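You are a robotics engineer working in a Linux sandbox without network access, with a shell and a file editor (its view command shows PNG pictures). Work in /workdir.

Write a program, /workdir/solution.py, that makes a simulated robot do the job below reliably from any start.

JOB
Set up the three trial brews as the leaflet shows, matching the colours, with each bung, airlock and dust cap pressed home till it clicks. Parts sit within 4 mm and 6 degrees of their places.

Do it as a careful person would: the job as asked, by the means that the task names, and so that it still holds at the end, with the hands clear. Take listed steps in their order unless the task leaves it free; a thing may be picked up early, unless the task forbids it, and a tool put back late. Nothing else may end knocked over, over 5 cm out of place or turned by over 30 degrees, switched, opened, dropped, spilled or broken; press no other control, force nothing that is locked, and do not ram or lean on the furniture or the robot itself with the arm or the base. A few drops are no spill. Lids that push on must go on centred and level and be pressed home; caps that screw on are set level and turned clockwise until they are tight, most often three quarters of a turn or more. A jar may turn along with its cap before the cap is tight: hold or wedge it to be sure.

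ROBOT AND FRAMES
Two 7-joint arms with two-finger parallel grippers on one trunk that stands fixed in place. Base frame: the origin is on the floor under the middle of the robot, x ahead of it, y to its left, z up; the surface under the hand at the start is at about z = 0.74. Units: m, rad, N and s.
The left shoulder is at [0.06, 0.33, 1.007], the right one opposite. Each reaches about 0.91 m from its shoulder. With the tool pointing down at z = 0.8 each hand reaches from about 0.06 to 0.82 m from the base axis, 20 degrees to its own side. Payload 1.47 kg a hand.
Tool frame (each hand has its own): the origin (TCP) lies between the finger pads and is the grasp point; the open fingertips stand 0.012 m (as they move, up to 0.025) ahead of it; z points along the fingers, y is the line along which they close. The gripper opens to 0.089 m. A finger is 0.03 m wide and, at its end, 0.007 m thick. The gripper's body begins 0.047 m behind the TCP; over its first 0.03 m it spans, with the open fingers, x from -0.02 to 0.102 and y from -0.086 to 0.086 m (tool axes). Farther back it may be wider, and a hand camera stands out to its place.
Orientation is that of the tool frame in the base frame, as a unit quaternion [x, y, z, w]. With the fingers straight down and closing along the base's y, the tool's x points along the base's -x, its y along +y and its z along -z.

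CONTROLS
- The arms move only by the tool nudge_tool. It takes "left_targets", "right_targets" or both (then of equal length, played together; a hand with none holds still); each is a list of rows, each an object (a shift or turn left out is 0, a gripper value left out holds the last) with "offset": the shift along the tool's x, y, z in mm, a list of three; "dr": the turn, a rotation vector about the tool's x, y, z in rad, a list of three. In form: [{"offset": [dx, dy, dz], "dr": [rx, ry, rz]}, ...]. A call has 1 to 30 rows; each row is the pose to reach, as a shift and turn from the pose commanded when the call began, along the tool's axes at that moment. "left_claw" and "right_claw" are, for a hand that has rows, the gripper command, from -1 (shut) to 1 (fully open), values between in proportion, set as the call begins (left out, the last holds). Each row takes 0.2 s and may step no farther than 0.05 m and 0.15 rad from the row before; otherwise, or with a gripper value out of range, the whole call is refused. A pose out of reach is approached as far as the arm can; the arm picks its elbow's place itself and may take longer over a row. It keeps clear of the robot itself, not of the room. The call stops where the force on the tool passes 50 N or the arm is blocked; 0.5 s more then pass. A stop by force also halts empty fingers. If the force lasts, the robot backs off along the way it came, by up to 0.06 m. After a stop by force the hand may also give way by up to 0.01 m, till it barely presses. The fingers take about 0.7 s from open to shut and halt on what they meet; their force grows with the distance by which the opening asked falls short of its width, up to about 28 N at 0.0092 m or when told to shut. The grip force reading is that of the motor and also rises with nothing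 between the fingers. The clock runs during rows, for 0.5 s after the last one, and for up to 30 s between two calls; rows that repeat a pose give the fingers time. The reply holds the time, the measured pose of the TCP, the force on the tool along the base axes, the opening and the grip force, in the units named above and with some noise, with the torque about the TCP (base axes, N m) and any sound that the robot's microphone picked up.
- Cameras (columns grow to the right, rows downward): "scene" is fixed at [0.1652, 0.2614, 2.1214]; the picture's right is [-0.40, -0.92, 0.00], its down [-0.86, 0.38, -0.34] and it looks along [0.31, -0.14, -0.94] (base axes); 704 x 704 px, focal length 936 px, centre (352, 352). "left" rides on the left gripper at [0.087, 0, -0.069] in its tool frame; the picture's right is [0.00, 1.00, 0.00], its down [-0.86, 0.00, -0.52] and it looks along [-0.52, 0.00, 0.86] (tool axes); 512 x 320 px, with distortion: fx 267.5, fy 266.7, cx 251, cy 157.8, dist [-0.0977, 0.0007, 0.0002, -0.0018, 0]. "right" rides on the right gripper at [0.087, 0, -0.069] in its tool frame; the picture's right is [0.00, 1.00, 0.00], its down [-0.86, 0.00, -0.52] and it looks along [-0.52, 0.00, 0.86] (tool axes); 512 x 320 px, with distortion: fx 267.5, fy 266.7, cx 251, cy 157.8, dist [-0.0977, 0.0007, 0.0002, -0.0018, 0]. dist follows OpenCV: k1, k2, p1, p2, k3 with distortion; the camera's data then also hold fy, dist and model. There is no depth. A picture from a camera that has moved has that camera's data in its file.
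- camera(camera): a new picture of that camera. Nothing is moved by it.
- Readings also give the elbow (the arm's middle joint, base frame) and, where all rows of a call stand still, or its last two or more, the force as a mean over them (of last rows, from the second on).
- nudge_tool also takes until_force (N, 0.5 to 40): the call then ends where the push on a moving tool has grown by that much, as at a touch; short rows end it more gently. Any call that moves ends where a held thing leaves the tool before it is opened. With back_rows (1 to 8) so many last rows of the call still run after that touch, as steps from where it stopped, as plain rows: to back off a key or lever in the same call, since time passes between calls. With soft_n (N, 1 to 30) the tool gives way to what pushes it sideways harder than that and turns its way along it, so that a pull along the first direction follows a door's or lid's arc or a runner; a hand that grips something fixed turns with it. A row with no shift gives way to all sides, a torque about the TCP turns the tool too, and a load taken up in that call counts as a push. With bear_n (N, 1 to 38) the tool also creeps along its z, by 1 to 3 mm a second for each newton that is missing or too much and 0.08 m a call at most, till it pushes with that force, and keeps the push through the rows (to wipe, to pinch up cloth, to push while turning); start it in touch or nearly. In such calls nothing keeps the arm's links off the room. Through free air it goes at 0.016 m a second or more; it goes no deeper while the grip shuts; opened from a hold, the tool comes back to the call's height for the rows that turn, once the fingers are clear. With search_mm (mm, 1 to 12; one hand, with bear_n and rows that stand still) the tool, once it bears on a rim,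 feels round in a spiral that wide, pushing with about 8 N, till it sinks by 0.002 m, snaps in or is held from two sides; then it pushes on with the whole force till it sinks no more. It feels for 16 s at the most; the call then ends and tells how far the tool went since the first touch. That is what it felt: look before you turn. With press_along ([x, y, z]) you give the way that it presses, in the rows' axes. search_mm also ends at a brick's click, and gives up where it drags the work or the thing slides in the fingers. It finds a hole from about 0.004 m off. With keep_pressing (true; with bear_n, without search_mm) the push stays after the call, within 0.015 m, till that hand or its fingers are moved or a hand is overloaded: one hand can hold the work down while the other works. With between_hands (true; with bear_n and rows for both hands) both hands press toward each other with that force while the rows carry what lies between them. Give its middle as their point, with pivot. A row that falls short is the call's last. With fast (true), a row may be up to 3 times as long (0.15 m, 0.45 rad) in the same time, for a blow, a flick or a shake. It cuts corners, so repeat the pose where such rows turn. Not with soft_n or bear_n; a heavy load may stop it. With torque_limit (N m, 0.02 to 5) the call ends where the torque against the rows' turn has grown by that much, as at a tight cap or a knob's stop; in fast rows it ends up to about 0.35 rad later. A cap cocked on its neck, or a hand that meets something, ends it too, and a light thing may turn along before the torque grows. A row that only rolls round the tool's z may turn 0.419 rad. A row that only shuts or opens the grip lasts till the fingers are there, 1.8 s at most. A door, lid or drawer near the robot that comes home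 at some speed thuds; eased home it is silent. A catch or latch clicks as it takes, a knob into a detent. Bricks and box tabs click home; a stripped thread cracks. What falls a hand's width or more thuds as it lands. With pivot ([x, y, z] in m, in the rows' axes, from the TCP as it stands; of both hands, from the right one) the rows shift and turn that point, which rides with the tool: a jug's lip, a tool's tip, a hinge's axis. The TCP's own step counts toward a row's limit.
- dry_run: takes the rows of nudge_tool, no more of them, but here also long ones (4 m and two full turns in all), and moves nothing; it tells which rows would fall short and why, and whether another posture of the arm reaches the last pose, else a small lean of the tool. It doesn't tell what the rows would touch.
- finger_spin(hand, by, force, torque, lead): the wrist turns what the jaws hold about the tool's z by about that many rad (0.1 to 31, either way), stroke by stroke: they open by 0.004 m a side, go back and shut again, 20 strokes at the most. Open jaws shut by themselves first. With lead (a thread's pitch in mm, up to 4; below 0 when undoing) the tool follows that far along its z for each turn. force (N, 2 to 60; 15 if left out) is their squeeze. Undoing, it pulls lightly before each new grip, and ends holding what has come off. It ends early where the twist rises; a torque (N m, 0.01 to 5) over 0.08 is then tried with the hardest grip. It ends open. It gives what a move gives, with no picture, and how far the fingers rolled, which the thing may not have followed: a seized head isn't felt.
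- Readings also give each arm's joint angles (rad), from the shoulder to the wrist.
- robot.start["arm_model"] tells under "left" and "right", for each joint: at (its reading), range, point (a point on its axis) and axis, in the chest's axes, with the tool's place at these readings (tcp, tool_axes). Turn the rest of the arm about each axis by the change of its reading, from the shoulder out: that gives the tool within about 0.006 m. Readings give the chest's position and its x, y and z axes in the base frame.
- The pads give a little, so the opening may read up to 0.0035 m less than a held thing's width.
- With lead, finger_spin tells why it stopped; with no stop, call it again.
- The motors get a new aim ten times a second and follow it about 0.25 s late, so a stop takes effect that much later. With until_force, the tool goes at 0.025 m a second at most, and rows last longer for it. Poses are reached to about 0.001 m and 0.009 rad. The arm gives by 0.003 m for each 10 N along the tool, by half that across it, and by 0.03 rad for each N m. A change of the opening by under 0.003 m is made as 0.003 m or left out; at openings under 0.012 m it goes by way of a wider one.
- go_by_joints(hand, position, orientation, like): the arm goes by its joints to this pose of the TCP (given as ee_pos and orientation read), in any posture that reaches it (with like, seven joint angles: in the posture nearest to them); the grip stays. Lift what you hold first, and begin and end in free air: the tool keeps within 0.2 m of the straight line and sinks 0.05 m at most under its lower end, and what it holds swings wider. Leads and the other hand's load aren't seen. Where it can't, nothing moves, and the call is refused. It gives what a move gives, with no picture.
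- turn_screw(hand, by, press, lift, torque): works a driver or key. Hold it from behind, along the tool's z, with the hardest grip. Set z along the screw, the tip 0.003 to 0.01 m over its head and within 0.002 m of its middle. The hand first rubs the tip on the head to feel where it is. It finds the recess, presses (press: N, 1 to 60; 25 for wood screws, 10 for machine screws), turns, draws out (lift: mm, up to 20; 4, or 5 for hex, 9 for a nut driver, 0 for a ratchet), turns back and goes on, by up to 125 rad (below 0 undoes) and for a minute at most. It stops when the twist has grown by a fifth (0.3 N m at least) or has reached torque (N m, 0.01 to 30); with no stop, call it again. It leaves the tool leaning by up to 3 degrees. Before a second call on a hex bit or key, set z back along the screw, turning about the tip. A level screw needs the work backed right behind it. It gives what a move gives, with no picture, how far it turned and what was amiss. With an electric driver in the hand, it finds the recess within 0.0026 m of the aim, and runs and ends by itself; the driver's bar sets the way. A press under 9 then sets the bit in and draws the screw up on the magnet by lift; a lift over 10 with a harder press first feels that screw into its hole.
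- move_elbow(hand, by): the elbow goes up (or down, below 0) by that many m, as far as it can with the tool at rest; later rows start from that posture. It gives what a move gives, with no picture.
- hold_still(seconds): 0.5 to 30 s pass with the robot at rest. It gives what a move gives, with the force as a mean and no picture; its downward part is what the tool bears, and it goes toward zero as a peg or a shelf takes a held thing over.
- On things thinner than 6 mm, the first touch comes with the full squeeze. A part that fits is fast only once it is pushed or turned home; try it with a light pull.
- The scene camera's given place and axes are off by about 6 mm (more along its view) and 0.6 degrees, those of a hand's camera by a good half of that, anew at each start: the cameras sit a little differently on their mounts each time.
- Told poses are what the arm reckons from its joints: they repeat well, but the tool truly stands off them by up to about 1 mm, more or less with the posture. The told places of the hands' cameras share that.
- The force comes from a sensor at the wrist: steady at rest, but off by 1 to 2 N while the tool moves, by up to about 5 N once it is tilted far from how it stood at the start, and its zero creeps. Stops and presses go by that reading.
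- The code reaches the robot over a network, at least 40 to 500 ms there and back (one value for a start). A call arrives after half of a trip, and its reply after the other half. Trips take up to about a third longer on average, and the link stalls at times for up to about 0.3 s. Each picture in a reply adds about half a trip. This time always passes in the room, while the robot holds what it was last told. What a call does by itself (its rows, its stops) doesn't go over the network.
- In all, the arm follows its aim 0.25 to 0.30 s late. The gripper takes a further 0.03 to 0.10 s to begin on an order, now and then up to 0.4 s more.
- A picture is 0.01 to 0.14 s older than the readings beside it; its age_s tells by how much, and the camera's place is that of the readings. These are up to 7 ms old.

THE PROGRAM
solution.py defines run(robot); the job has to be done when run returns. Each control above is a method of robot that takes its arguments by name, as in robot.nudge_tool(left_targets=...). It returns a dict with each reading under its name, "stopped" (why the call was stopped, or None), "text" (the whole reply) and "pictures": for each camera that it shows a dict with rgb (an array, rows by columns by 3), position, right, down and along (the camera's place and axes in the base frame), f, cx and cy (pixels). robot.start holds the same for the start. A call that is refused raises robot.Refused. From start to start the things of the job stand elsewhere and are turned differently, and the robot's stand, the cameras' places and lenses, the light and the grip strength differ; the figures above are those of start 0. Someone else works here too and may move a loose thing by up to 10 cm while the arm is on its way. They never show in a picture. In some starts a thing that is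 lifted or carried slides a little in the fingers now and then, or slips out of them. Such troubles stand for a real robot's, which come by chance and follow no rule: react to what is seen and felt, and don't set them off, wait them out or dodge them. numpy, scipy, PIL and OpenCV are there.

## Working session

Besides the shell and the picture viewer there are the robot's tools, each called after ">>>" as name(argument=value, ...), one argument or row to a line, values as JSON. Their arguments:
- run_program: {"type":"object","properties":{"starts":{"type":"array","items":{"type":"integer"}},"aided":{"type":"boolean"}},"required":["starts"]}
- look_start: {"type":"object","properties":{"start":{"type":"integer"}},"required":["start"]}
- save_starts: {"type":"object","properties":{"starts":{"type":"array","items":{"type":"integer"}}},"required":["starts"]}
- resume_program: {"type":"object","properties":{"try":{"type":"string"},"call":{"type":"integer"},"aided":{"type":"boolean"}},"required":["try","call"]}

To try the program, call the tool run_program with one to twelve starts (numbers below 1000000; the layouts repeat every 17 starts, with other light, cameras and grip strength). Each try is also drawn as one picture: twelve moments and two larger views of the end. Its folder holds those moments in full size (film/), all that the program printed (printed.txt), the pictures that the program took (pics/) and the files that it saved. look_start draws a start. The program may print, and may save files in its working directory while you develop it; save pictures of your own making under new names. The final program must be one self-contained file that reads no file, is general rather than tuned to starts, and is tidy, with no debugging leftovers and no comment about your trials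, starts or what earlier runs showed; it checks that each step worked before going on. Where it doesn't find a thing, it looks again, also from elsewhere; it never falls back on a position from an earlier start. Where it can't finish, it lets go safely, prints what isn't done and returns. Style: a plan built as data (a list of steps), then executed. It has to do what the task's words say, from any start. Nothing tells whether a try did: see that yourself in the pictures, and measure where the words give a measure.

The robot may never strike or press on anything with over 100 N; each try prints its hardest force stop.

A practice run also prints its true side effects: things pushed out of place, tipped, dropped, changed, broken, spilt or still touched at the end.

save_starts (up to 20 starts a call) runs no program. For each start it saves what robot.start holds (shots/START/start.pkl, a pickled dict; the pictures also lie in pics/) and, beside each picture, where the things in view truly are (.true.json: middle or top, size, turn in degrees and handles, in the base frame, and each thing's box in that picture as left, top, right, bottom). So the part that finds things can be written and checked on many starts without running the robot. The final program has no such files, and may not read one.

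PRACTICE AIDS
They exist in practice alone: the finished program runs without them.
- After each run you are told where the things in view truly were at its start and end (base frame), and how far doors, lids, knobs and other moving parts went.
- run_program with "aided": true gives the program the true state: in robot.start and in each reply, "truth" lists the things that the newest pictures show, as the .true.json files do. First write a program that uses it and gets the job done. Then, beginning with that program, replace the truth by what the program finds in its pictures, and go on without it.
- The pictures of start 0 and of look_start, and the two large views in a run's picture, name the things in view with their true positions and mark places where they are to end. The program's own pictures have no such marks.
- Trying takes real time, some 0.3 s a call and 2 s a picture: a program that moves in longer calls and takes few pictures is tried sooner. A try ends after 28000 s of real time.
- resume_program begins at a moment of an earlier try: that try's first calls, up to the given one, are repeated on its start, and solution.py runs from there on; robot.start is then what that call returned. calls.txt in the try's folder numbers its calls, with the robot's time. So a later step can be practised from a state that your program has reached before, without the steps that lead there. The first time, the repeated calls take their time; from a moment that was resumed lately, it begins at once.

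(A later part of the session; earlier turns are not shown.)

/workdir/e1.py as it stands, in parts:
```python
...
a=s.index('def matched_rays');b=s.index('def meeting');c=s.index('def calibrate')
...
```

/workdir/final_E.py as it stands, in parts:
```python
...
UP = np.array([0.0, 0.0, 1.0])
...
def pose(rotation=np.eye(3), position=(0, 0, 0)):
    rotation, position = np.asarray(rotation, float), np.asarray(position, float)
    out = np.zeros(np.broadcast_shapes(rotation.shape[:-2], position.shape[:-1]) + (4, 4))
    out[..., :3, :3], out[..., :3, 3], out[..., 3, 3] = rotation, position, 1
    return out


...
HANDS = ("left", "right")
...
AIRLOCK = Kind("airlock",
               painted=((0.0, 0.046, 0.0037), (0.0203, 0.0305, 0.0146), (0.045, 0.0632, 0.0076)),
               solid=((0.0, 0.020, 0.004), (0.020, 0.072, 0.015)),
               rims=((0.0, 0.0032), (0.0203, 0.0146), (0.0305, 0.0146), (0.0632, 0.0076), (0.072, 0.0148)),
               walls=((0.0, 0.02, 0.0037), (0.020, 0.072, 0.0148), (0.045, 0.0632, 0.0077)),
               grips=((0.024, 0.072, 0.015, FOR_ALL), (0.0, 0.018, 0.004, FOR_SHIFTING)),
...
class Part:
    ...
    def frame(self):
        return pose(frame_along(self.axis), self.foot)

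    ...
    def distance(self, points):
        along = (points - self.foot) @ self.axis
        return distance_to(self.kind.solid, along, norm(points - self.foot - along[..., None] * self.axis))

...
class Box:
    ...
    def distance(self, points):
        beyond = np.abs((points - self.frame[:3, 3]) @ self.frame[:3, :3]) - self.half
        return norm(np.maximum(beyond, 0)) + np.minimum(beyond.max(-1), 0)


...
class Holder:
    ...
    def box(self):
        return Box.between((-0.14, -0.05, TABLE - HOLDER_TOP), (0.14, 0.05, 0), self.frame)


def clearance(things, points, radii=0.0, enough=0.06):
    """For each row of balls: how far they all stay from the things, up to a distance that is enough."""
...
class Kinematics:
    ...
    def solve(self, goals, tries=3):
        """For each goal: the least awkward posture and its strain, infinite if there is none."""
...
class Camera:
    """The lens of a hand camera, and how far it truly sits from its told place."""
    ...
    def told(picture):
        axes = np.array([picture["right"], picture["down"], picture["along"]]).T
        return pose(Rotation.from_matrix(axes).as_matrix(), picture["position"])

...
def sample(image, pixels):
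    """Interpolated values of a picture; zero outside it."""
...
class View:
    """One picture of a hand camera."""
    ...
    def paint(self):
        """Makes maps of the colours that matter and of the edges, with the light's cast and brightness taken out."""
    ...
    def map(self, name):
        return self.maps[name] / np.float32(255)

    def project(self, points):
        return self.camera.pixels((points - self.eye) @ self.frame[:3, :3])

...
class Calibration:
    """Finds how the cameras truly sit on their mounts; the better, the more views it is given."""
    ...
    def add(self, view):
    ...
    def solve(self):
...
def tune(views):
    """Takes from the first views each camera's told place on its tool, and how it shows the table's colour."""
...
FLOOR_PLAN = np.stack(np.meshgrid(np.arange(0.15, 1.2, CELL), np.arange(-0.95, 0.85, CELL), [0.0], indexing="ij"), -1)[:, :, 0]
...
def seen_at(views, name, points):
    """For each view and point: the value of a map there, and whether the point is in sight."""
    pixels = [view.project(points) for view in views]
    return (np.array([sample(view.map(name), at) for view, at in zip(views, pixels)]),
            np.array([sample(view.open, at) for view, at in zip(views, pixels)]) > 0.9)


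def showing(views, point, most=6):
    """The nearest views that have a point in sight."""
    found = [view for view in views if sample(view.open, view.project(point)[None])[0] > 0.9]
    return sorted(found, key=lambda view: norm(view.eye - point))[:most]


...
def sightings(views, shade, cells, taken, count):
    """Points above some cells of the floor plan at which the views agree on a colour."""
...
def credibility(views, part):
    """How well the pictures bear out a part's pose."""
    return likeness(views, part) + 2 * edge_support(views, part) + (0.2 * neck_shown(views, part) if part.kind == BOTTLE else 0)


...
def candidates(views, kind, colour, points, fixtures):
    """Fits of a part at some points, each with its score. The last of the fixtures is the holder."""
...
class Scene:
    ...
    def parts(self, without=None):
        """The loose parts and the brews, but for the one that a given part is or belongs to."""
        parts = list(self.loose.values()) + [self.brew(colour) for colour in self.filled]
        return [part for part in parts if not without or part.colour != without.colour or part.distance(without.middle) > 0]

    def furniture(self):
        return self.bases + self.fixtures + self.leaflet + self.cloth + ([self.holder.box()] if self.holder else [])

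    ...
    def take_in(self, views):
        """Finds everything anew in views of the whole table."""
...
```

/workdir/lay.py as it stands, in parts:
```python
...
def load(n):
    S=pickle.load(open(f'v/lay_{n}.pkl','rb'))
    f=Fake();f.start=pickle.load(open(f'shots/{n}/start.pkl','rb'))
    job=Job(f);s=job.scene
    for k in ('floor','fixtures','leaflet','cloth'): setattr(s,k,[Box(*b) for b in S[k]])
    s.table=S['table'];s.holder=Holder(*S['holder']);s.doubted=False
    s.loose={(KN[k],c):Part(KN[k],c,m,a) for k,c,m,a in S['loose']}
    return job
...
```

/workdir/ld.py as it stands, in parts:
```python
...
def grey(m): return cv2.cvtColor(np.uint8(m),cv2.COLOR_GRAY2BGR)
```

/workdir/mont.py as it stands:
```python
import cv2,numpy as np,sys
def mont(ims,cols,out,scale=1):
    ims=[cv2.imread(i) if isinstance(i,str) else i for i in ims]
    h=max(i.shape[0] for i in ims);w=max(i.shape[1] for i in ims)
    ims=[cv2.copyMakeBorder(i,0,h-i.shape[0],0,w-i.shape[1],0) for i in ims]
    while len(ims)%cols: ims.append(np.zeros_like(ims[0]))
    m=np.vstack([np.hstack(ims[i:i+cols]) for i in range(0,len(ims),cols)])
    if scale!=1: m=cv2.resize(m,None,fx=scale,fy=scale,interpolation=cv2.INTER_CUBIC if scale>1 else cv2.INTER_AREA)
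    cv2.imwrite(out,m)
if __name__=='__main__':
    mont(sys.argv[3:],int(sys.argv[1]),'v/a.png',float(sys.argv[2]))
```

View /workdir/runs/057_start219/film.png

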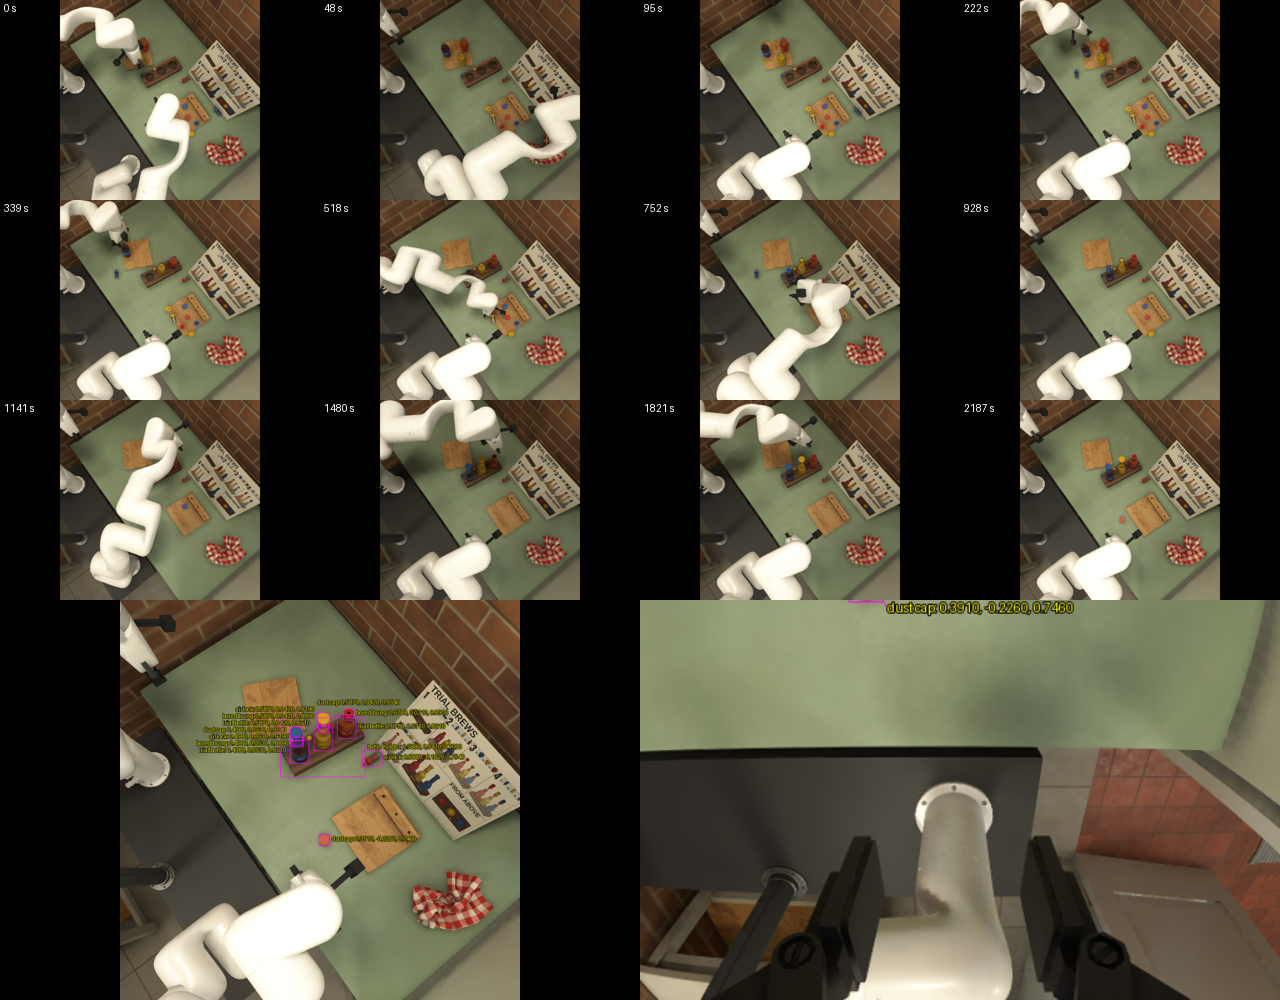

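```bash
cd /workdir; cat ld.py; cat src/g_parts.py; sed -n 1,56p src/d_view.py; cat runs/057_start219/pics/757_right.json
```

```text
import glob,pickle,time
from mont import mont
exec(compile('\n\n'.join(open(f).read() for f in sorted(glob.glob('src/*.py'))),'src','exec'))
np.set_printoptions(suppress=True, linewidth=200, precision=3)
def cams_of(ds):
    out=[]
    for d in ds:
        c=Camera.__new__(Camera);c.__dict__.update(d);out.append(c)
    return out
def fat(s,cams):
    v=View.__new__(View);v.camera,v.raw,v.told,v.on_tool,v.gap=cams[s[0]],*s[1:];v.settle();v.paint();return v
def grey(m): return cv2.cvtColor(np.uint8(m),cv2.COLOR_GRAY2BGR)
# ----------------------------------------------------------------------------------------------
# Finding the parts
# ----------------------------------------------------------------------------------------------
FLOOR = (TABLE + BOARD_TOP) / 2
CREDIBLE, ABSENT = 0.7, 0.42                                        # credibilities at which a part is there, and is not


def sightings(views, shade, cells, taken, count):
    """Points above some cells of the floor plan at which the views agree on a colour."""
    big = shade.endswith("bottle")
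    points = cells[:, :, None] + np.array((0.77, 0.785, 0.8, 0.815) if big else (0.752, 0.762, 0.775, 0.79, 0.805))[:, None] * UP
    agreed = votes(views, shade, points, min(len(views), 3) - 0.5) ** 2
    agreed *= clearance(taken, points[..., None, :], enough=0.01) > 0.005
    agreed = ndimage.gaussian_filter(agreed, np.array((1, 1, 0)) * (0.015 if big else 0.005) / CELL)
    found = []
    for index in peaks(agreed, (5, 5, 5), 3 * count, 0.08):
        around = tuple(slice(max(i - 2, 0), i + 3) for i in index)
        point = np.average(points[around].reshape(-1, 3), 0, agreed[around].ravel() ** 4)
        if len(found) < count and all(norm(point - other) > (0.05 if big else 0.018) for other in found):
            found.append(point)
    return found


@lru_cache
def resting(kind):
    """The ways a part can rest on a floor: its axes, its middles and points in its coloured bulk."""
    axes = [UP, -UP]
    for lean in np.radians((12, 25, 45, 60, 70, 80, 90, 112, 135)):
        axes += list(heading(circle(max(6, round(24 * np.sin(lean))))) * np.sin(lean) + UP * np.cos(lean))
    parts = [Part(kind, "", np.zeros(3), axis) for axis in axes if axis[2] > -0.01 or kind != CAP]
    parts = [replace(part, middle=-part.lowest * UP) for part in parts]
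    cloud = np.random.default_rng(0).uniform((-1, -1, 0), 1, (2000, 3)) * (kind.radius, kind.radius, kind.height)
    cloud = cloud[distance_to(kind.painted, cloud[:, 2], norm(cloud[:, :2])) < 0][:60]
    return (np.array([part.axis for part in parts]), np.array([part.middle for part in parts]),
            np.array([apply(part.frame, cloud) for part in parts]))


def guesses(views, kind, colour, point, fixtures, floor=FLOOR, count=4):
    """The likeliest poses of a part that rests on a floor and whose colour shows at a point."""
    shade, (axes, middles, bulk) = Part(kind, colour, point, UP).shade, resting(kind)
    base, step = np.r_[point[:2], floor], kind.radius / 6
    reach = round(0.7 * kind.size / step)
    shifts = grid(np.arange(-reach, reach + 1), np.arange(-reach, reach + 1), [0])
    cells = np.round(bulk / step).astype(int)
    low, high = cells.min((0, 1)) - shifts[-1], cells.max((0, 1)) + shifts[-1]
    agreed = votes(views, shade, base + step * grid(*map(np.arange, low, high + 1)), 2) ** 2
    size = high - low + 1
    strides = np.array([size[1] * size[2], size[2], 1])
    filled = np.array([agreed[(shifts @ strides)[:, None] + own].mean(1) for own in (cells - low) @ strides])
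    weights = np.exp(40 * (filled - filled.max(1, keepdims=True)))
    middles = base + middles + step * weights @ shifts / weights.sum(1, keepdims=True)
    scores = np.zeros(len(axes))
    for view in views:
        where = window(view, point, 1.5 * kind.size)
        stride = max(1, round((where[1].stop - where[1].start) / 36))
        where = tuple(slice(span.start, span.stop, stride) for span in where)
        seen = view.open[where] > 0
        rays = view.camera.sights[where][seen] @ view.frame[:3, :3].T
        inside = ramp(outline_distance(view.eye, rays, middles - axes * kind.height / 2, axes, kind.painted), 0.002, -0.002)
        scores += inside @ (view.maps[shade][where][seen] / 255 - 0.3) * (stride * norm(point - view.eye)) ** 2
    chosen, free = [], clearance(fixtures, bulk + (middles - resting(kind)[1])[:, None], enough=0.01) > -0.008
    for index in np.argsort(-scores):
        if len(chosen) < count and free[index] and all(axes[index] @ axes[other] < 0.8 for other in chosen):
            chosen.append(index)
    return [Part(kind, colour, middles[i], axes[i]) for i in chosen]


def neck_shown(views, bottle):
    """How clearly the glass of a bottle's neck shows where it should be."""
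    points = apply(bottle.frame, grid((-0.007, 0.007), (-0.007, 0.007), (0.112, 0.12, 0.128)))
    return votes(views, "glass", points).mean()


def credibility(views, part):
    """How well the pictures bear out a part's pose."""
    return likeness(views, part) + 2 * edge_support(views, part) + (0.2 * neck_shown(views, part) if part.kind == BOTTLE else 0)


def faced(views, cap):
    """A cap, turned over if its top shows the edges of a hollow or its foot shows none."""
    face, verdict = (heading(circle(16))[:, None] * np.arange(0.003, 0.013, 0.0015)[:, None]).reshape(-1, 3), 0
    for view in views:
        facing = unit(view.eye - cap.middle) @ cap.axis
        pixels = view.project(apply(cap.frame, face + (facing > 0) * CAP.height * UP))
        if abs(facing) > 0.4 and sample(view.open, pixels).min() > 0.9:
            grain, edges = np.percentile(sample(view.edges, pixels)[:, ::2].sum(1) / 10000, (25, 85))
            verdict += np.sign(facing) * (edges - grain - 0.22) / norm(view.eye - cap.middle) ** 2
    return replace(cap, axis=-cap.axis) if verdict > 0 else cap


def settled(views, part):
    """A part fitted to the pictures from a rough pose; straight, if that fits nearly as well."""
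    if part.kind == BOTTLE:
        part = fit_edges(views, part, 0.4 * LOOSE)
    else:
        part = fit_edges(views, fit_outline(views, part), np.diag([0.002] * 3 + [0.05 + 0.25 * (part.kind == CAP)] * 3))
    if min(part.lean, np.pi - part.lean) < np.radians(12):
        straight = fit_edges(views, replace(part, axis=UP * np.sign(part.axis[2])), 0.1 * UNTURNED)
        if credibility(views, straight) > credibility(views, part) - 0.05:
            sag = min((TABLE - straight.lowest, BOARD_TOP - straight.lowest), key=abs)
            return replace(straight, middle=straight.middle + sag * (abs(sag) < 0.004) * UP)
    return part


def overlap(one, other):
    middles, _ = one.balls()
    return other.distance(middles).min() < 0


def alike(one, other, within=0.008):
    return norm(one.middle - other.middle) < within and one.axis @ other.axis > 0.85


def candidates(views, kind, colour, points, fixtures):
    """Fits of a part at some points, each with its score. The last of the fixtures is the holder."""
    tried, found = [], []
    for point, floor in itertools.product(points, (FLOOR, HOLDER_TOP)):
        near = showing(views, point)
        if len(near) < 2 or floor > FLOOR and fixtures[-1].distance(np.r_[point[:2], floor]) > 0.001:
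            continue
        rough = [(likeness(near, guess), guess) for guess in guesses(near, kind, colour, point, fixtures, floor)]
        for score, guess in rough:
            if score > max(0.2, 0.6 * max(score for score, _ in rough)) and not any(alike(guess, other) for other in tried):
                part = settled(near, guess)
                tried += [guess, part]
                sunk = 0.003 - clearance(fixtures, part.balls()[0][None], enough=0.01)[0]
                found.append((credibility(near, part) - 30 * max(abs(part.lowest - floor) - 0.008, sunk, 0), part))
    return sorted(found, key=lambda fit: -fit[0])[:8]


def find_parts(views, kinds, colour, points, fixtures):
    """The parts of one colour that best explain some points."""
    options = [[fit for fit in candidates(views, kind, colour, points, fixtures) if fit[0] > CREDIBLE] + [(0.0, None)]
               for kind in kinds]

    def worth(choice):
        parts = [part for _, part in choice if part]
        apart = not any(overlap(one, other) for one, other in itertools.permutations(parts, 2))
        return sum((score - 0.5) ** 2 for score, part in choice if part) if apart else -1
    return [part for _, part in max(itertools.product(*options), key=worth) if part]


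# ----------------------------------------------------------------------------------------------
# Hand cameras
# ----------------------------------------------------------------------------------------------
RAY_NOISE = 0.0011                                                  # rad, of a feature in a picture


class Camera:
    """The lens of a hand camera, and how far it truly sits from its told place."""

    def __init__(self, picture, tool):
        self.focal = np.array([picture["f"], picture.get("fy", picture["f"])])
        self.middle = np.array([picture["cx"], picture["cy"]])
        self.dist = np.array(picture.get("dist", np.zeros(5)), float)
        self.shape = picture["rgb"].shape[:2]
        self.on_tool = np.linalg.inv(tool) @ self.told(picture)
        self.error = np.zeros(6)
        self.table_colour = np.array([125.0, 133.0, 100.0])
        self.sights = self.sight(np.indices(self.shape)[::-1].reshape(2, -1).T).reshape(*self.shape, 3)

    @staticmethod
    def told(picture):
        axes = np.array([picture["right"], picture["down"], picture["along"]]).T
        return pose(Rotation.from_matrix(axes).as_matrix(), picture["position"])

    def correction(self):
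        return pose(turn(self.error[3:]), self.error[:3])

    def sight(self, pixels):
        """The directions of pixels, in the camera's frame."""
        matrix = np.array([[self.focal[0], 0, self.middle[0]], [0, self.focal[1], self.middle[1]], [0, 0, 1]])
        flat = cv2.undistortPointsIter(np.array(pixels, float).reshape(-1, 1, 2), matrix, self.dist, None, None,
                                       (cv2.TERM_CRITERIA_COUNT, 20, 0))[:, 0]
        return unit(np.c_[flat, np.ones(len(flat))])

    def pixels(self, points):
        """The pixels of points in the camera's frame; far off the picture where they are out of view."""
        depth = np.maximum(points[..., 2], 1e-6)
        x, y = points[..., 0] / depth, points[..., 1] / depth
        r2 = np.minimum(x * x + y * y, 2.2)
        k1, k2, p1, p2, k3 = self.dist
        radial = 1 + r2 * (k1 + r2 * (k2 + r2 * k3))
        x, y = np.clip(x, -3, 3), np.clip(y, -3, 3)
        bent = np.stack([x * radial + 2 * p1 * x * y + p2 * (r2 + 2 * x * x),
                         y * radial + p1 * (r2 + 2 * y * y) + 2 * p2 * x * y], -1)
        return bent * self.focal + self.middle


def sample(image, pixels):
    """Interpolated values of a picture; zero outside it."""
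    flat = pixels.reshape(-1, 2).astype(np.float32)
    rows = np.vstack([flat, np.zeros((-len(flat) % 1024, 2), np.float32)]).reshape(-1, 1024, 2)
    if not len(flat):
        return np.zeros(pixels.shape[:-1] + image.shape[2:], np.float32)
    values = cv2.remap(image, rows, None, cv2.INTER_LINEAR).reshape(-1, *image.shape[2:])
    return values[:len(flat)].reshape(pixels.shape[:-1] + image.shape[2:])

{"position": [0.427, -0.1619, 1.1601], "right": [-0.9369, -0.3494, 0.0018], "down": [-0.3349, 0.8964, -0.2907], "along": [0.1, -0.2729, -0.9569], "f": 267.5, "cx": 251.0, "cy": 157.8, "fy": 266.7, "dist": [-0.0977, 0.0007, 0.0002, -0.0018, 0], "model": "radial", "age_s": 0.028}
```

```bash
cd /workdir; cat src/e_fit.py; sed -n 1,135p src/b_kinds.py
```

```text
# ----------------------------------------------------------------------------------------------
# Fitting round parts to pictures. A freedom has a row for each way that a part may be off:
# a likely shift of its middle and of its axis.
# ----------------------------------------------------------------------------------------------
LOOSE = np.diag([0.02, 0.02, 0.02, 0.5, 0.5, 0.5])
UNTURNED, SLIDING = LOOSE[:3], LOOSE[:2]


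def displaced(part, freedom, amounts):
    change = amounts @ freedom
    return part.middle + change[..., :3], unit(part.axis + change[..., 3:])


def outline_distance(eyes, rays, feet, axes, cylinders):
    """How far rays pass outside the outline of a round part (below 0: inside), for each of many poses."""
    feet, axes = np.atleast_2d(feet), np.atleast_2d(axes)
    moments = np.cross(eyes, rays)
    cosine = axes @ rays.T
    sine = np.sqrt(np.maximum(1 - cosine ** 2, 1e-8))
    across = np.abs(axes @ moments.T - np.cross(axes, feet) @ rays.T) / sine
    foot_on_rays = np.cross(rays, moments)
    along = (axes @ foot_on_rays.T - np.sum(axes * feet, 1)[:, None] + cosine * (feet @ rays.T)) / sine
    nearest = np.inf
    for low, high, radius in cylinders:
        beyond = np.abs(along - (low + high) / 2 * sine) - (high - low) / 2 * sine
        thin = np.maximum(radius * np.abs(cosine), 1e-4)
        u, v = np.maximum(beyond, 1e-7) / thin, across / radius
        size = np.sqrt(u * u + v * v)
        rim = size * (size - 1) / np.sqrt((u / thin) ** 2 + (v / radius) ** 2)
        end = np.where(beyond > 0, rim, beyond - thin * np.sqrt(np.maximum(1 - v * v, 0)))
        nearest = np.minimum(nearest, np.maximum(end, across - radius))
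    return nearest


def window(view, point, radius):
    """The rows and columns of a view round a point."""
    middle = view.project(point)
    half = 1.25 * radius * view.camera.focal[0] / max((point - view.eye) @ view.frame[:3, 2], 0.04)
    low = np.clip(middle - half, 0, view.camera.shape[::-1]).astype(int)
    high = np.clip(middle + half + 1, 0, view.camera.shape[::-1]).astype(int)
    return slice(low[1], high[1]), slice(low[0], high[0])


def drawn(view, part, cylinders):
    """A window round a part, and the distance of its pixels from the outline of some of its cylinders."""
    where = window(view, part.middle, part.kind.size + 0.008)
    rays = view.camera.sights[where] @ view.frame[:3, :3].T
    distance = outline_distance(view.eye, rays.reshape(-1, 3), part.foot, part.axis, cylinders)
    return where, distance.reshape(rays.shape[:2])


def likeness(views, part):
    """From 0 to 1: how well a part's colour fills its outline and stops there. Some views may be blocked."""
    scores = []
    for view in views:
        where, distance = drawn(view, part, part.kind.painted)
        seen, colour, inside = view.open[where], view.maps[part.shade][where] / 255, distance < 0
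        if np.sum(seen * inside) > 0.4 * inside.sum():
            around = np.sum(seen * colour * ~inside * (distance < 0.005))
            scores.append(np.sum(seen * inside * colour) / (np.sum(seen * inside) + around))
    return np.mean(sorted(scores)[len(scores) // 4:]) if scores else 0.0


def outline_edges(view, part, search):
    """Rays through the colour's edges that lie within some distance of the part's outline."""
    where, distance = drawn(view, part, part.kind.painted)
    if min(distance.shape) < 3:
        return np.zeros((0, 3))
    slope = np.stack(np.gradient(distance)[::-1], -1)
    steep = np.maximum(norm(slope), 1e-9)
    on = (np.abs(distance) < 0.5 * steep) & (steep < 2 * np.median(steep))
    if not on.any():
        return np.zeros((0, 3))
    normals = unit(slope[on])
    pixels = np.argwhere(on)[:, ::-1] + (where[1].start, where[0].start) - normals * (distance / steep)[on, None]
    span = np.clip(search * view.camera.focal[0] / norm(part.middle - view.eye), 2.0, 16.0)
    steps = np.arange(-round(span) - 3, round(span) + 3.1, 0.5)
    lines = pixels[:, None] + steps[:, None] * normals[:, None]
    colour = sample(view.map(part.shade), lines)
    fall = -ndimage.gaussian_filter1d(colour, 2.0, axis=1, order=1, mode="nearest")
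    fall *= ndimage.minimum_filter1d(sample(view.open, lines), 7, axis=1) > 0.9
    rows, peak = np.arange(len(lines)), (fall * np.exp(-0.5 * (steps / span) ** 2))[:, 5:-5].argmax(1) + 5
    found = (colour[rows, peak - 5] - colour[rows, peak + 5] > 0.4) & (fall[rows, peak] > 0.04)
    change = norm(ndimage.gaussian_filter1d(sample(np.sqrt(view.raw, dtype=np.float32), lines), 1.2, axis=1, order=1, mode="nearest"))
    near = peak[:, None] + np.arange(-4, 5)
    weight = (change[rows[:, None], near] * np.sqrt(np.maximum(fall[rows[:, None], near], 0))) ** 3 + 1e-18
    offset = np.sum(weight * steps[near], 1) / weight.sum(1)
    edges = (pixels + offset[:, None] * normals)[found]
    return view.rays(edges) if len(edges) else np.zeros((0, 3))


def fit_outline(views, part, freedom=LOOSE, search=0.005):
    """Moves a part onto the edges of its colour."""
    amounts, probes = np.zeros(len(freedom)), 1e-3 * np.eye(len(freedom) + 1, len(freedom), -1)
    for reach in (search, search * 0.6, 0.002, 0.001):
        now = Part(part.kind, part.colour, *displaced(part, freedom, amounts))
        edges = [outline_edges(view, now, reach) for view in views]
        if sum(map(len, edges)) < 12:
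            break
        rays = np.concatenate(edges)
        eyes = np.concatenate([np.tile(view.eye, (len(found), 1)) for view, found in zip(views, edges)])
        noise = 0.0001 + 0.002 * norm(eyes - now.middle)
        steepest = 2 * (norm(freedom[:, :3]) + part.kind.size * norm(freedom[:, 3:])) / noise[:, None]
        for _ in range(4):
            middles, axes = displaced(part, freedom, amounts + probes)
            miss = outline_distance(eyes, rays, middles - axes * part.kind.height / 2, axes, part.kind.painted) / noise
            slopes = np.clip((miss[1:] - miss[0]).T / 1e-3, -steepest, steepest)
            weight = 0.1 / (1 + (miss[0] / np.maximum(1.2, 0.5 * reach / noise)) ** 2) ** 2
            amounts = amounts - np.linalg.solve(slopes.T @ (weight[:, None] * slopes) + np.eye(len(freedom)),
                                                slopes.T @ (weight * miss[0]) + amounts)
    return Part(part.kind, part.colour, *displaced(part, freedom, amounts))


def edges_of(view, part):
    """Points on the rims and sides of a part that a view shows, with their pixels and their normals in the picture."""
    eye = apply(np.linalg.inv(part.frame), view.eye)
    spacing, points, ways = 0.012 * norm(view.eye - part.middle), [], []
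    for height, radius in part.kind.rims:
        angles = circle(int(7 * radius / spacing) + 4)
        points.append(heading(angles) * radius + UP * height)
        ways.append(heading(angles + np.pi / 2))
    for (low, high, radius), side in itertools.product(part.kind.walls, (-1, 1)):
        angle = np.arctan2(eye[1], eye[0]) + side * np.arccos(min(radius / norm(eye[:2]), 1))
        heights = np.linspace(low, high, int((high - low) * norm(unit(eye)[:2]) / spacing) + 2)[1:-1]
        points.append(heading(angle) * radius + UP * heights[:, None])
        ways.append(np.tile(UP, (len(heights), 1)))
    points, ways = np.concatenate(points), np.concatenate(ways)
    sights = points[:, None] + unit(eye - points)[:, None] * np.arange(0.002, 0.07, 0.002)[:, None]
    shown = distance_to(part.kind.painted, sights[..., 2], norm(sights[..., :2])).min(1) > -0.0004
    points, ways = apply(part.frame, points[shown]), ways[shown] @ part.frame[:3, :3].T
    pixels = view.project(points)
    normals = unit(view.project(points + 1e-4 * ways) - pixels)[:, ::-1] * (1, -1)
    seen = sample(view.open, pixels) > 0.9
    return points[seen], pixels[seen], normals[seen]


def edge_profiles(views, part, freedom, steps):
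    """How edge-like the pictures are at some steps across a part's edges, and how far these move with each freedom."""
    profiles, slopes = [], []
    for view in views:
        points, pixels, normals = edges_of(view, part)
        moves = freedom[:, None, :3] + np.cross(np.cross(part.axis, freedom[:, 3:])[:, None], points - part.middle)
        slopes.append(np.sum((view.project(points + 0.01 * moves) - pixels) * normals, -1) / 0.01)
        lines, (x, y) = pixels[:, None] + steps[:, None] * normals[:, None], normals.T
        across = np.einsum("nsk,kn->ns", sample(view.edges, lines), np.array([x * x, 2 * x * y, y * y]) / 10000)
        profiles.append(across * sample(view.open, lines))
    return np.concatenate(profiles).astype(np.float32), np.concatenate(slopes, 1).astype(np.float32)


def edge_support(views, part):
    """From 0 to 1: how much better a part's edges lie on edges of any colour than lines a little beside them."""
    profiles, _ = edge_profiles(views, part, SLIDING, np.array([0.0, -5, -3, 3, 5]))
    return np.sum(profiles[:, 0] - profiles[:, 1:].mean(1)) / max(len(profiles), 30)


def fit_edges(views, part, freedom, stickiness=0.006):
    """Moves a part onto edges of any colour; it stays where it is unless that fits clearly worse."""
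    random, amounts = np.random.default_rng(0), np.zeros(len(freedom))
    for spreads in ((1.0, 0.3, 0.15), (0.2, 0.1, 0.05), (0.04, 0.02, 0.01, 0.005)):
        now = Part(part.kind, part.colour, *displaced(part, freedom, amounts))
        spacing = 0.5 if spreads[0] == 1 else 0.2
        profiles, slopes = edge_profiles(views, now, freedom, spacing * np.arange(-60, 61))
        profiles[:, (0, -1)] = 0
        best, starts = np.zeros((1, len(freedom))), 121 * np.arange(len(profiles))
        for spread in spreads:
            count = 40 * 3 ** min(len(freedom), 4) if spread == 1 else 300
            tried = np.vstack([best, best[np.arange(count) % len(best)] + spread * random.normal(size=(count, len(freedom)))
                               * np.linspace(0.3, 1.3, count)[:, None]])
            places = np.clip(np.float32(tried / spacing) @ slopes + np.float32(60.5), 0, 120).astype(np.int32)
            support = profiles.ravel()[places + starts].sum(1) / max(len(profiles), 30)
            best = tried[np.argsort(stickiness * np.log1p(norm((amounts + tried) / 0.2) ** 2) - support)[:10]]
        amounts = amounts + best[0]
    return Part(part.kind, part.colour, *displaced(part, freedom, amounts))


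def fit_in_hand(view, held):
    """A part in the jaws as a view shows it, in the tool frame. Unless it has clearly slid, it is only trimmed.

    A cap that merely seems a little larger or smaller has not slid; highlights mislead on a bottle held by its neck."""
    part, jaws = held.moved(view.tool), view.tool[:3, 1]
    if part.kind == BUNG:
        squash = np.eye(3) + (min(view.gap / 0.0305, 1) - 1) * np.outer(jaws, jaws)
        view = copy.copy(view)
        view.eye = part.middle + np.linalg.solve(squash, view.eye - part.middle)
        view.frame = pose(squash @ view.frame[:3, :3], view.eye)
    sight, lever = unit(part.middle - view.eye), part.middle - apply(view.tool, 0.012 * UP)
    ways = np.array([np.r_[np.cross(jaws, sight), 0, 0, 0], np.r_[jaws, 0, 0, 0],
                     np.r_[np.cross(jaws, lever), np.cross(jaws, part.axis)], np.r_[sight, 0, 0, 0]])
    trimmed = fit_edges([view], part, ways[:3] * np.array([[0.0015], [0.0005], [0.02]]))
    slid = fit_edges([view], part, ways * np.array([[0.006], [0.0005], [0.15], [0.005]]), 0.003)
    resized = fit_edges([view], trimmed, ways * np.array([[0.0007], [0.0005], [0.01], [0.002]])) if part.kind == CAP else trimmed
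    clearly = 0.08 if part.kind != BOTTLE else 0.12 if view.gap > BOTTLE.radius * 1.5 else 0.22
    best = slid if edge_support([view], slid) > edge_support([view], resized) + clearly else trimmed
    return best.moved(np.linalg.inv(view.tool))
# ----------------------------------------------------------------------------------------------
# The things of the job. Round parts are stacks of cylinders (from, to, radius) above their foot.
# ----------------------------------------------------------------------------------------------
COLOURS = ("red", "yellow", "blue")
HANDS = ("left", "right")
TABLE, BOARD_TOP, WELL_FLOOR, HOLDER_TOP = 0.74, 0.75, 0.754, 0.78
WELLS = np.array([[-0.09, 0, 0], [0, 0, 0], [0.09, 0, 0]])          # on the holder's top
DOT_OFFSET = np.array([0.033, -0.0363, 0])                          # from a well to its coloured dot


@dataclass(frozen=True)
class Kind:
    name: str
    painted: tuple          # what shows in colour
    solid: tuple            # the outer shape
    rims: tuple = ()        # circles (height, radius) that show as edges
    walls: tuple = ()       # cylinders whose sides show as edges
    grips: tuple = ()       # cylinders that the jaws may close on, each with its use
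    rests: tuple = ()       # the leans at which it can be put down
    sinks: float = 0.0      # how deep its foot goes into what is below
    liquid: bool = False

    @property
    def height(self):
        return self.solid[-1][1]

    @property
    def radius(self):
        return max(radius for _, _, radius in self.solid)

    @property
    def size(self):
        """The radius of a ball round it."""
        return np.hypot(self.height / 2, self.radius)


FOR_ALL, FOR_UPRIGHT, FOR_SHIFTING = range(3)                       # the uses of a grip

BOTTLE = Kind("bottle",
              painted=((0.0045, 0.088, 0.0258), (0.04, 0.0798, 0.029), (0.088, 0.094, 0.024)),
              solid=((0.0, 0.094, 0.029), (0.094, 0.102, 0.025), (0.102, 0.109, 0.019), (0.109, 0.135, 0.0158)),
              rims=((0.004, 0.0245), (0.04, 0.029), (0.0798, 0.029), (0.094, 0.024), (0.135, 0.0155)),
              walls=((0.0045, 0.04, 0.026), (0.04, 0.0798, 0.0288), (0.112, 0.128, 0.0142)),
              grips=((0.04, 0.08, 0.029, FOR_ALL), (0.116, 0.135, 0.0158, FOR_UPRIGHT)),
              rests=(0, np.pi / 2), sinks=HOLDER_TOP - WELL_FLOOR, liquid=True)
BUNG = Kind("bung",
            painted=((0.0, 0.003, 0.009), (0.003, 0.014, 0.0101), (0.014, 0.028, 0.015)),
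            solid=((0.0, 0.014, 0.0105), (0.014, 0.028, 0.015)),
            rims=((0.0, 0.009), (0.014, 0.015), (0.028, 0.015), (0.0278, 0.0042)),
            walls=((0.003, 0.014, 0.01), (0.014, 0.028, 0.015)),
            grips=((0.014, 0.028, 0.015, FOR_ALL), (0.001, 0.014, 0.0105, FOR_SHIFTING)),
            rests=(0, np.pi / 2), sinks=0.014)
AIRLOCK = Kind("airlock",
               painted=((0.0, 0.046, 0.0037), (0.0203, 0.0305, 0.0146), (0.045, 0.0632, 0.0076)),
               solid=((0.0, 0.020, 0.004), (0.020, 0.072, 0.015)),
               rims=((0.0, 0.0032), (0.0203, 0.0146), (0.0305, 0.0146), (0.0632, 0.0076), (0.072, 0.0148)),
               walls=((0.0, 0.02, 0.0037), (0.020, 0.072, 0.0148), (0.045, 0.0632, 0.0077)),
               grips=((0.024, 0.072, 0.015, FOR_ALL), (0.0, 0.018, 0.004, FOR_SHIFTING)),
               rests=(np.pi / 2,), sinks=0.02)
CAP = Kind("dust cap",
           painted=((0.0, 0.013, 0.018),),
           solid=((0.0, 0.013, 0.018),),
           rims=((0.0, 0.0178), (0.013, 0.017), (0.012, 0.018)),
           walls=((0.0, 0.013, 0.018),),
           grips=((0.0, 0.013, 0.018, FOR_ALL),),
           rests=(0, np.pi / 2), sinks=0.007)
DOT = Kind("dot", painted=((0.0, 0.0004, 0.0083),), solid=((0.0, 0.0004, 0.0083),))
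KINDS = (BOTTLE, BUNG, AIRLOCK, CAP)


def stacked(lower, upper):
    """The shape of one part seated on another."""
    rise = lower.height - upper.sinks

    def joined(name):
        return getattr(lower, name) + tuple((*(end + rise for end in ends), radius)
                                            for *ends, radius in getattr(upper, name))
    return Kind("brew", joined("painted"), joined("solid"), joined("rims"), joined("walls"), liquid=True)


IN_WELL = replace(BOTTLE, name="brew", painted=((BOTTLE.sinks, *BOTTLE.painted[0][1:]),) + BOTTLE.painted[1:],
                  rims=BOTTLE.rims[1:], walls=BOTTLE.walls[1:])
BREW_WITH = dict(zip(KINDS, itertools.accumulate((IN_WELL,) + KINDS[1:], stacked)))
BELOW = dict(zip(KINDS, (Kind("holder", (), ((0.0, 0.04, 0.06),)), *BREW_WITH.values())))


def distance_to(cylinders, along, across):
    """How far points lie outside a stack of cylinders (below 0: inside)."""
    nearest = np.inf
    for low, high, radius in cylinders:
        beyond, beside = np.abs(along - (low + high) / 2) - (high - low) / 2, across - radius
        outside = np.hypot(np.maximum(beyond, 0), np.maximum(beside, 0))
        nearest = np.minimum(nearest, outside + np.minimum(np.maximum(beyond, beside), 0))
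    return nearest


@dataclass(eq=False)
class Part:
    kind: Kind
    colour: str
    middle: np.ndarray
    axis: np.ndarray        # from the foot to the top

    @classmethod
    def standing(cls, kind, colour, foot, axis=UP):
        return cls(kind, colour, foot + axis * kind.height / 2, axis)

    @property
    def foot(self):
        return self.middle - self.axis * self.kind.height / 2

    @property
    def top(self):
        return self.middle + self.axis * self.kind.height / 2

    @property
    def frame(self):
        return pose(frame_along(self.axis), self.foot)

    @property
    def lean(self):
        return angle_between(self.axis, UP)

    @property
    def lowest(self):
        return min(self.foot[2] + end * self.axis[2] - radius * np.sin(self.lean)
                   for *ends, radius in self.kind.solid for end in ends)

    @property
    def highest(self):
        return max(self.foot[2] + end * self.axis[2] + radius * np.sin(self.lean)
                   for *ends, radius in self.kind.solid for end in ends)

    @property
    def shade(self):
```

```bash
cd /workdir; cat > off.py <<'EOF'
from ld import *
import json,os,types
ON_TOOL=pose(Rotation.from_matrix(np.array([[0,1,0],[-0.8572,0,-0.515],[-0.515,0,0.8572]]).T).as_matrix(),(0.087,0,-0.069))
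num=lambda f:int(f.split('/')[-1].split('_')[0])
def pic(f):
    d=json.load(open(f[:-3]+'json'));d['rgb']=cv2.imread(f)[...,::-1].copy();return d
class Off:
    def __init__(s,run,solve=True):
        s.files=[f for f in sorted(glob.glob(f'runs/{run}/pics/*.png'),key=num) if 'scene' not in f]
        s.cams={}
        for f in s.files[:2]:
            p=pic(f);s.cams[s.hand(f)]=Camera(p,Camera.told(p)@np.linalg.inv(ON_TOOL))
        s.first=[s.view(f,paint=False) for f in s.files[:12]]
        if solve:
            s.cal=Calibration([s.cams[h] for h in HANDS])
            for v in s.first: s.cal.add(v)
            s.cal.solve()
    def hand(s,f): return f.split('_')[-1][:-4]
    def view(s,f,gap=0.089,paint=True):
        p=pic(f);v=View(s.cams[s.hand(f)],p,Camera.told(p)@np.linalg.inv(ON_TOOL),gap);v.name=f.split('/')[-1][:-4]
        if paint: v.paint()
        return v
    def views(s,a,b,gap=0.089): return [s.view(f,gap) for f in s.files if a<=num(f)<=b]
def new_scene():
    arms=[types.SimpleNamespace(kinematics=types.SimpleNamespace(shoulder=np.array([0.06,y,1.007]))) for y in (0.33,-0.33)]
    return Scene(arms)
def show(p): return f"{p} {np.round(p.middle,3).tolist()} lean {np.degrees(p.lean):.0f}"
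EOF
cat > q41.py <<'EOF'
from off import *
o=Off('057_start219');tune(o.first);print({h:(c.table_colour,1000*c.error) for h,c in o.cams.items()})
sc=new_scene();sc.take_in(o.first)
for p in sc.loose.values(): print(show(p),round(credibility(showing(o.first,p.middle),p),2))
print('leaflet',sc.leaflet[0].frame[:3,3],'cloth',[(b.frame[:3,3],b.half) for b in sc.cloth])
truth=np.array([0.688,-0.102,0.754])
print('dist to leaflet',sc.leaflet[0].distance(truth))
cells = FLOOR_PLAN[np.ix_(sc.table.any(1), sc.table.any(0))]
taken = sc.floor[1:] + sc.furniture() + [p for p in sc.parts() if p.kind.liquid]
pts=sightings(o.first,'red',cells,taken,10);print(np.array(pts))
for s,p in candidates(o.first,AIRLOCK,'red',pts,sc.leaflet+[sc.holder.box()]): print(round(s,2),show(p))
ims=[]
for v in o.first:
    px=v.project(truth)
    if 0<px[0]<512 and 0<px[1]<320:
        f=lambda im:cv2.resize(cv2.getRectSubPix(im,(80,80),tuple(map(float,px))),None,fx=3,fy=3)
        ims.append(np.vstack([f(v.raw[...,::-1].copy()),f(grey(v.maps['red']))]))
mont(ims,6,'v/a.png')
EOF
python3 q41.py
```

```text
{'left': (array([120., 127.,  90.]), array([-1.167, -1.182, -5.105,  0.305, -0.688, -1.053])), 'right': (array([132., 141., 105.]), array([ 1.741,  2.222, -0.001,  2.218, -3.46 , -1.651]))}
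red bottle [0.6, 0.258, 0.818] lean 0 1.08
yellow bottle [0.526, 0.182, 0.818] lean 0 1.32
blue bottle [0.476, 0.301, 0.818] lean 0 1.19
red bung [0.468, -0.34, 0.764] lean 0 1.71
red airlock [0.651, -0.611, 0.769] lean 70 0.78
red dust cap [0.536, -0.313, 0.756] lean 0 1.82
yellow bung [0.465, -0.193, 0.764] lean 0 1.54
yellow airlock [0.46, -0.258, 0.766] lean 91 1.21
yellow dust cap [0.49, -0.408, 0.754] lean 27 1.62
blue bung [0.557, -0.378, 0.764] lean 0 1.59
blue airlock [0.722, -0.399, 0.756] lean 90 1.28
blue dust cap [0.567, -0.246, 0.756] lean 0 1.79
leaflet [ 0.902 -0.278  0.822] cloth []
dist to leaflet 0.054103068451362576
[[ 0.536 -0.313  0.765]
 [ 0.566 -0.683  0.755]
 [ 0.658 -0.623  0.76 ]
 [ 0.602 -0.698  0.755]
 [ 0.58  -0.634  0.786]
 [ 0.554 -0.567  0.787]
 [ 0.691 -0.609  0.771]
 [ 0.539 -0.529  0.759]
 [ 0.469 -0.341  0.77 ]
 [ 0.684 -0.595  0.759]]
1.17 red airlock [0.468, -0.341, 0.78] lean 0
0.99 red airlock [0.474, -0.341, 0.782] lean 36
0.96 red airlock [0.467, -0.34, 0.763] lean 180
0.92 red airlock [0.468, -0.334, 0.779] lean 43
0.9 red airlock [0.536, -0.311, 0.77] lean 29
0.85 red airlock [0.532, -0.313, 0.769] lean 35
0.82 red airlock [0.539, -0.315, 0.778] lean 26
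0.78 red airlock [0.651, -0.611, 0.769] lean 70
```

View /workdir/v/a.png

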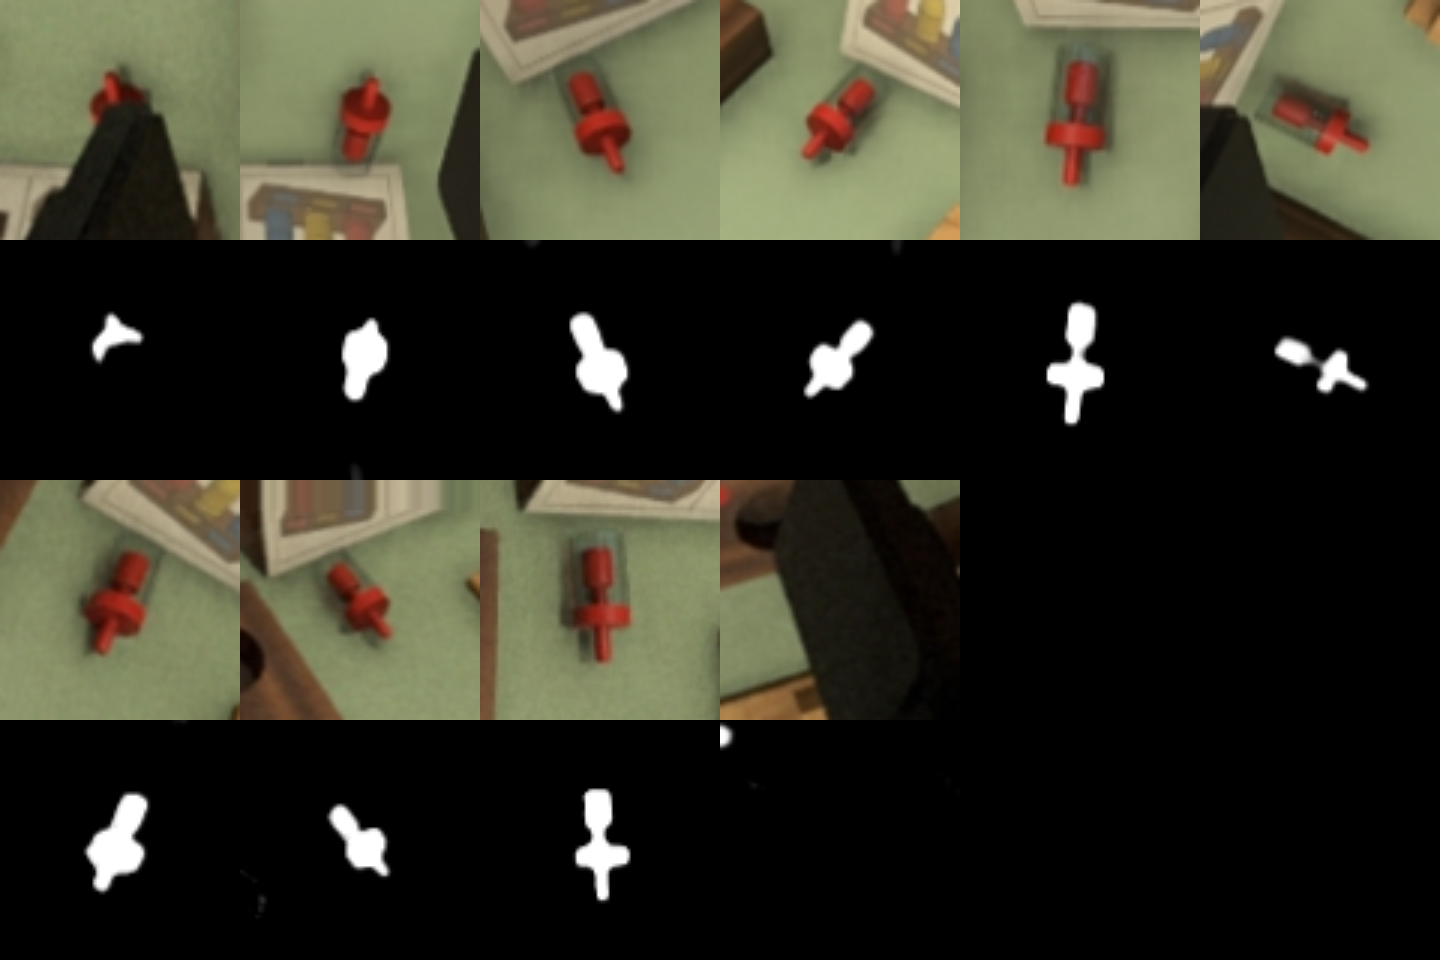

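```bash
cd /workdir; cat > q42.py <<'EOF'
from off import *
import sys
ims=[]
for run in sys.argv[1:]:
    o=Off(run);tune(o.first)
    sc=new_scene();sc.search=lambda v:None;sc.take_in(o.first)
    views=o.first;table=sc.table;known=sc.floor[1:]+sc.leaflet+[sc.holder.box()]
    cells = FLOOR_PLAN + 0.76 * UP
    green, seen = seen_at(views, "green", cells)
    share=np.sum(green * seen, 0)/np.maximum(seen.sum(0),1)
    covered = table & (np.sum(green * seen, 0) < 0.2 * seen.sum(0)) & (clearance(known, cells[:, :, None]) > 0.03)
    er=ndimage.binary_erosion(covered, np.ones((17, 17)))
    im=grey(255*share);im[~table]//=2;im[covered]=(0,0,200);im[er]=(0,255,255)
    rgb=np.sum([sample(v.raw,v.project(cells))*s[...,None] for v,s in zip(views,seen)],0)/np.maximum(seen.sum(0),1)[...,None]
    ims+=[np.uint8(rgb[::-1,::-1,::-1]),im[::-1,::-1]];print(run,[(b.frame[:3,3],b.half) for b in sc.cloth])
mont(ims,2,'v/a.png',1.8)
EOF
python3 q42.py 057_start219 057_start218
```

```text
057_start219 []
057_start218 [(array([ 0.695, -0.52 ,  0.74 ]), array([0.086, 0.124, 0.06 ]))]
```

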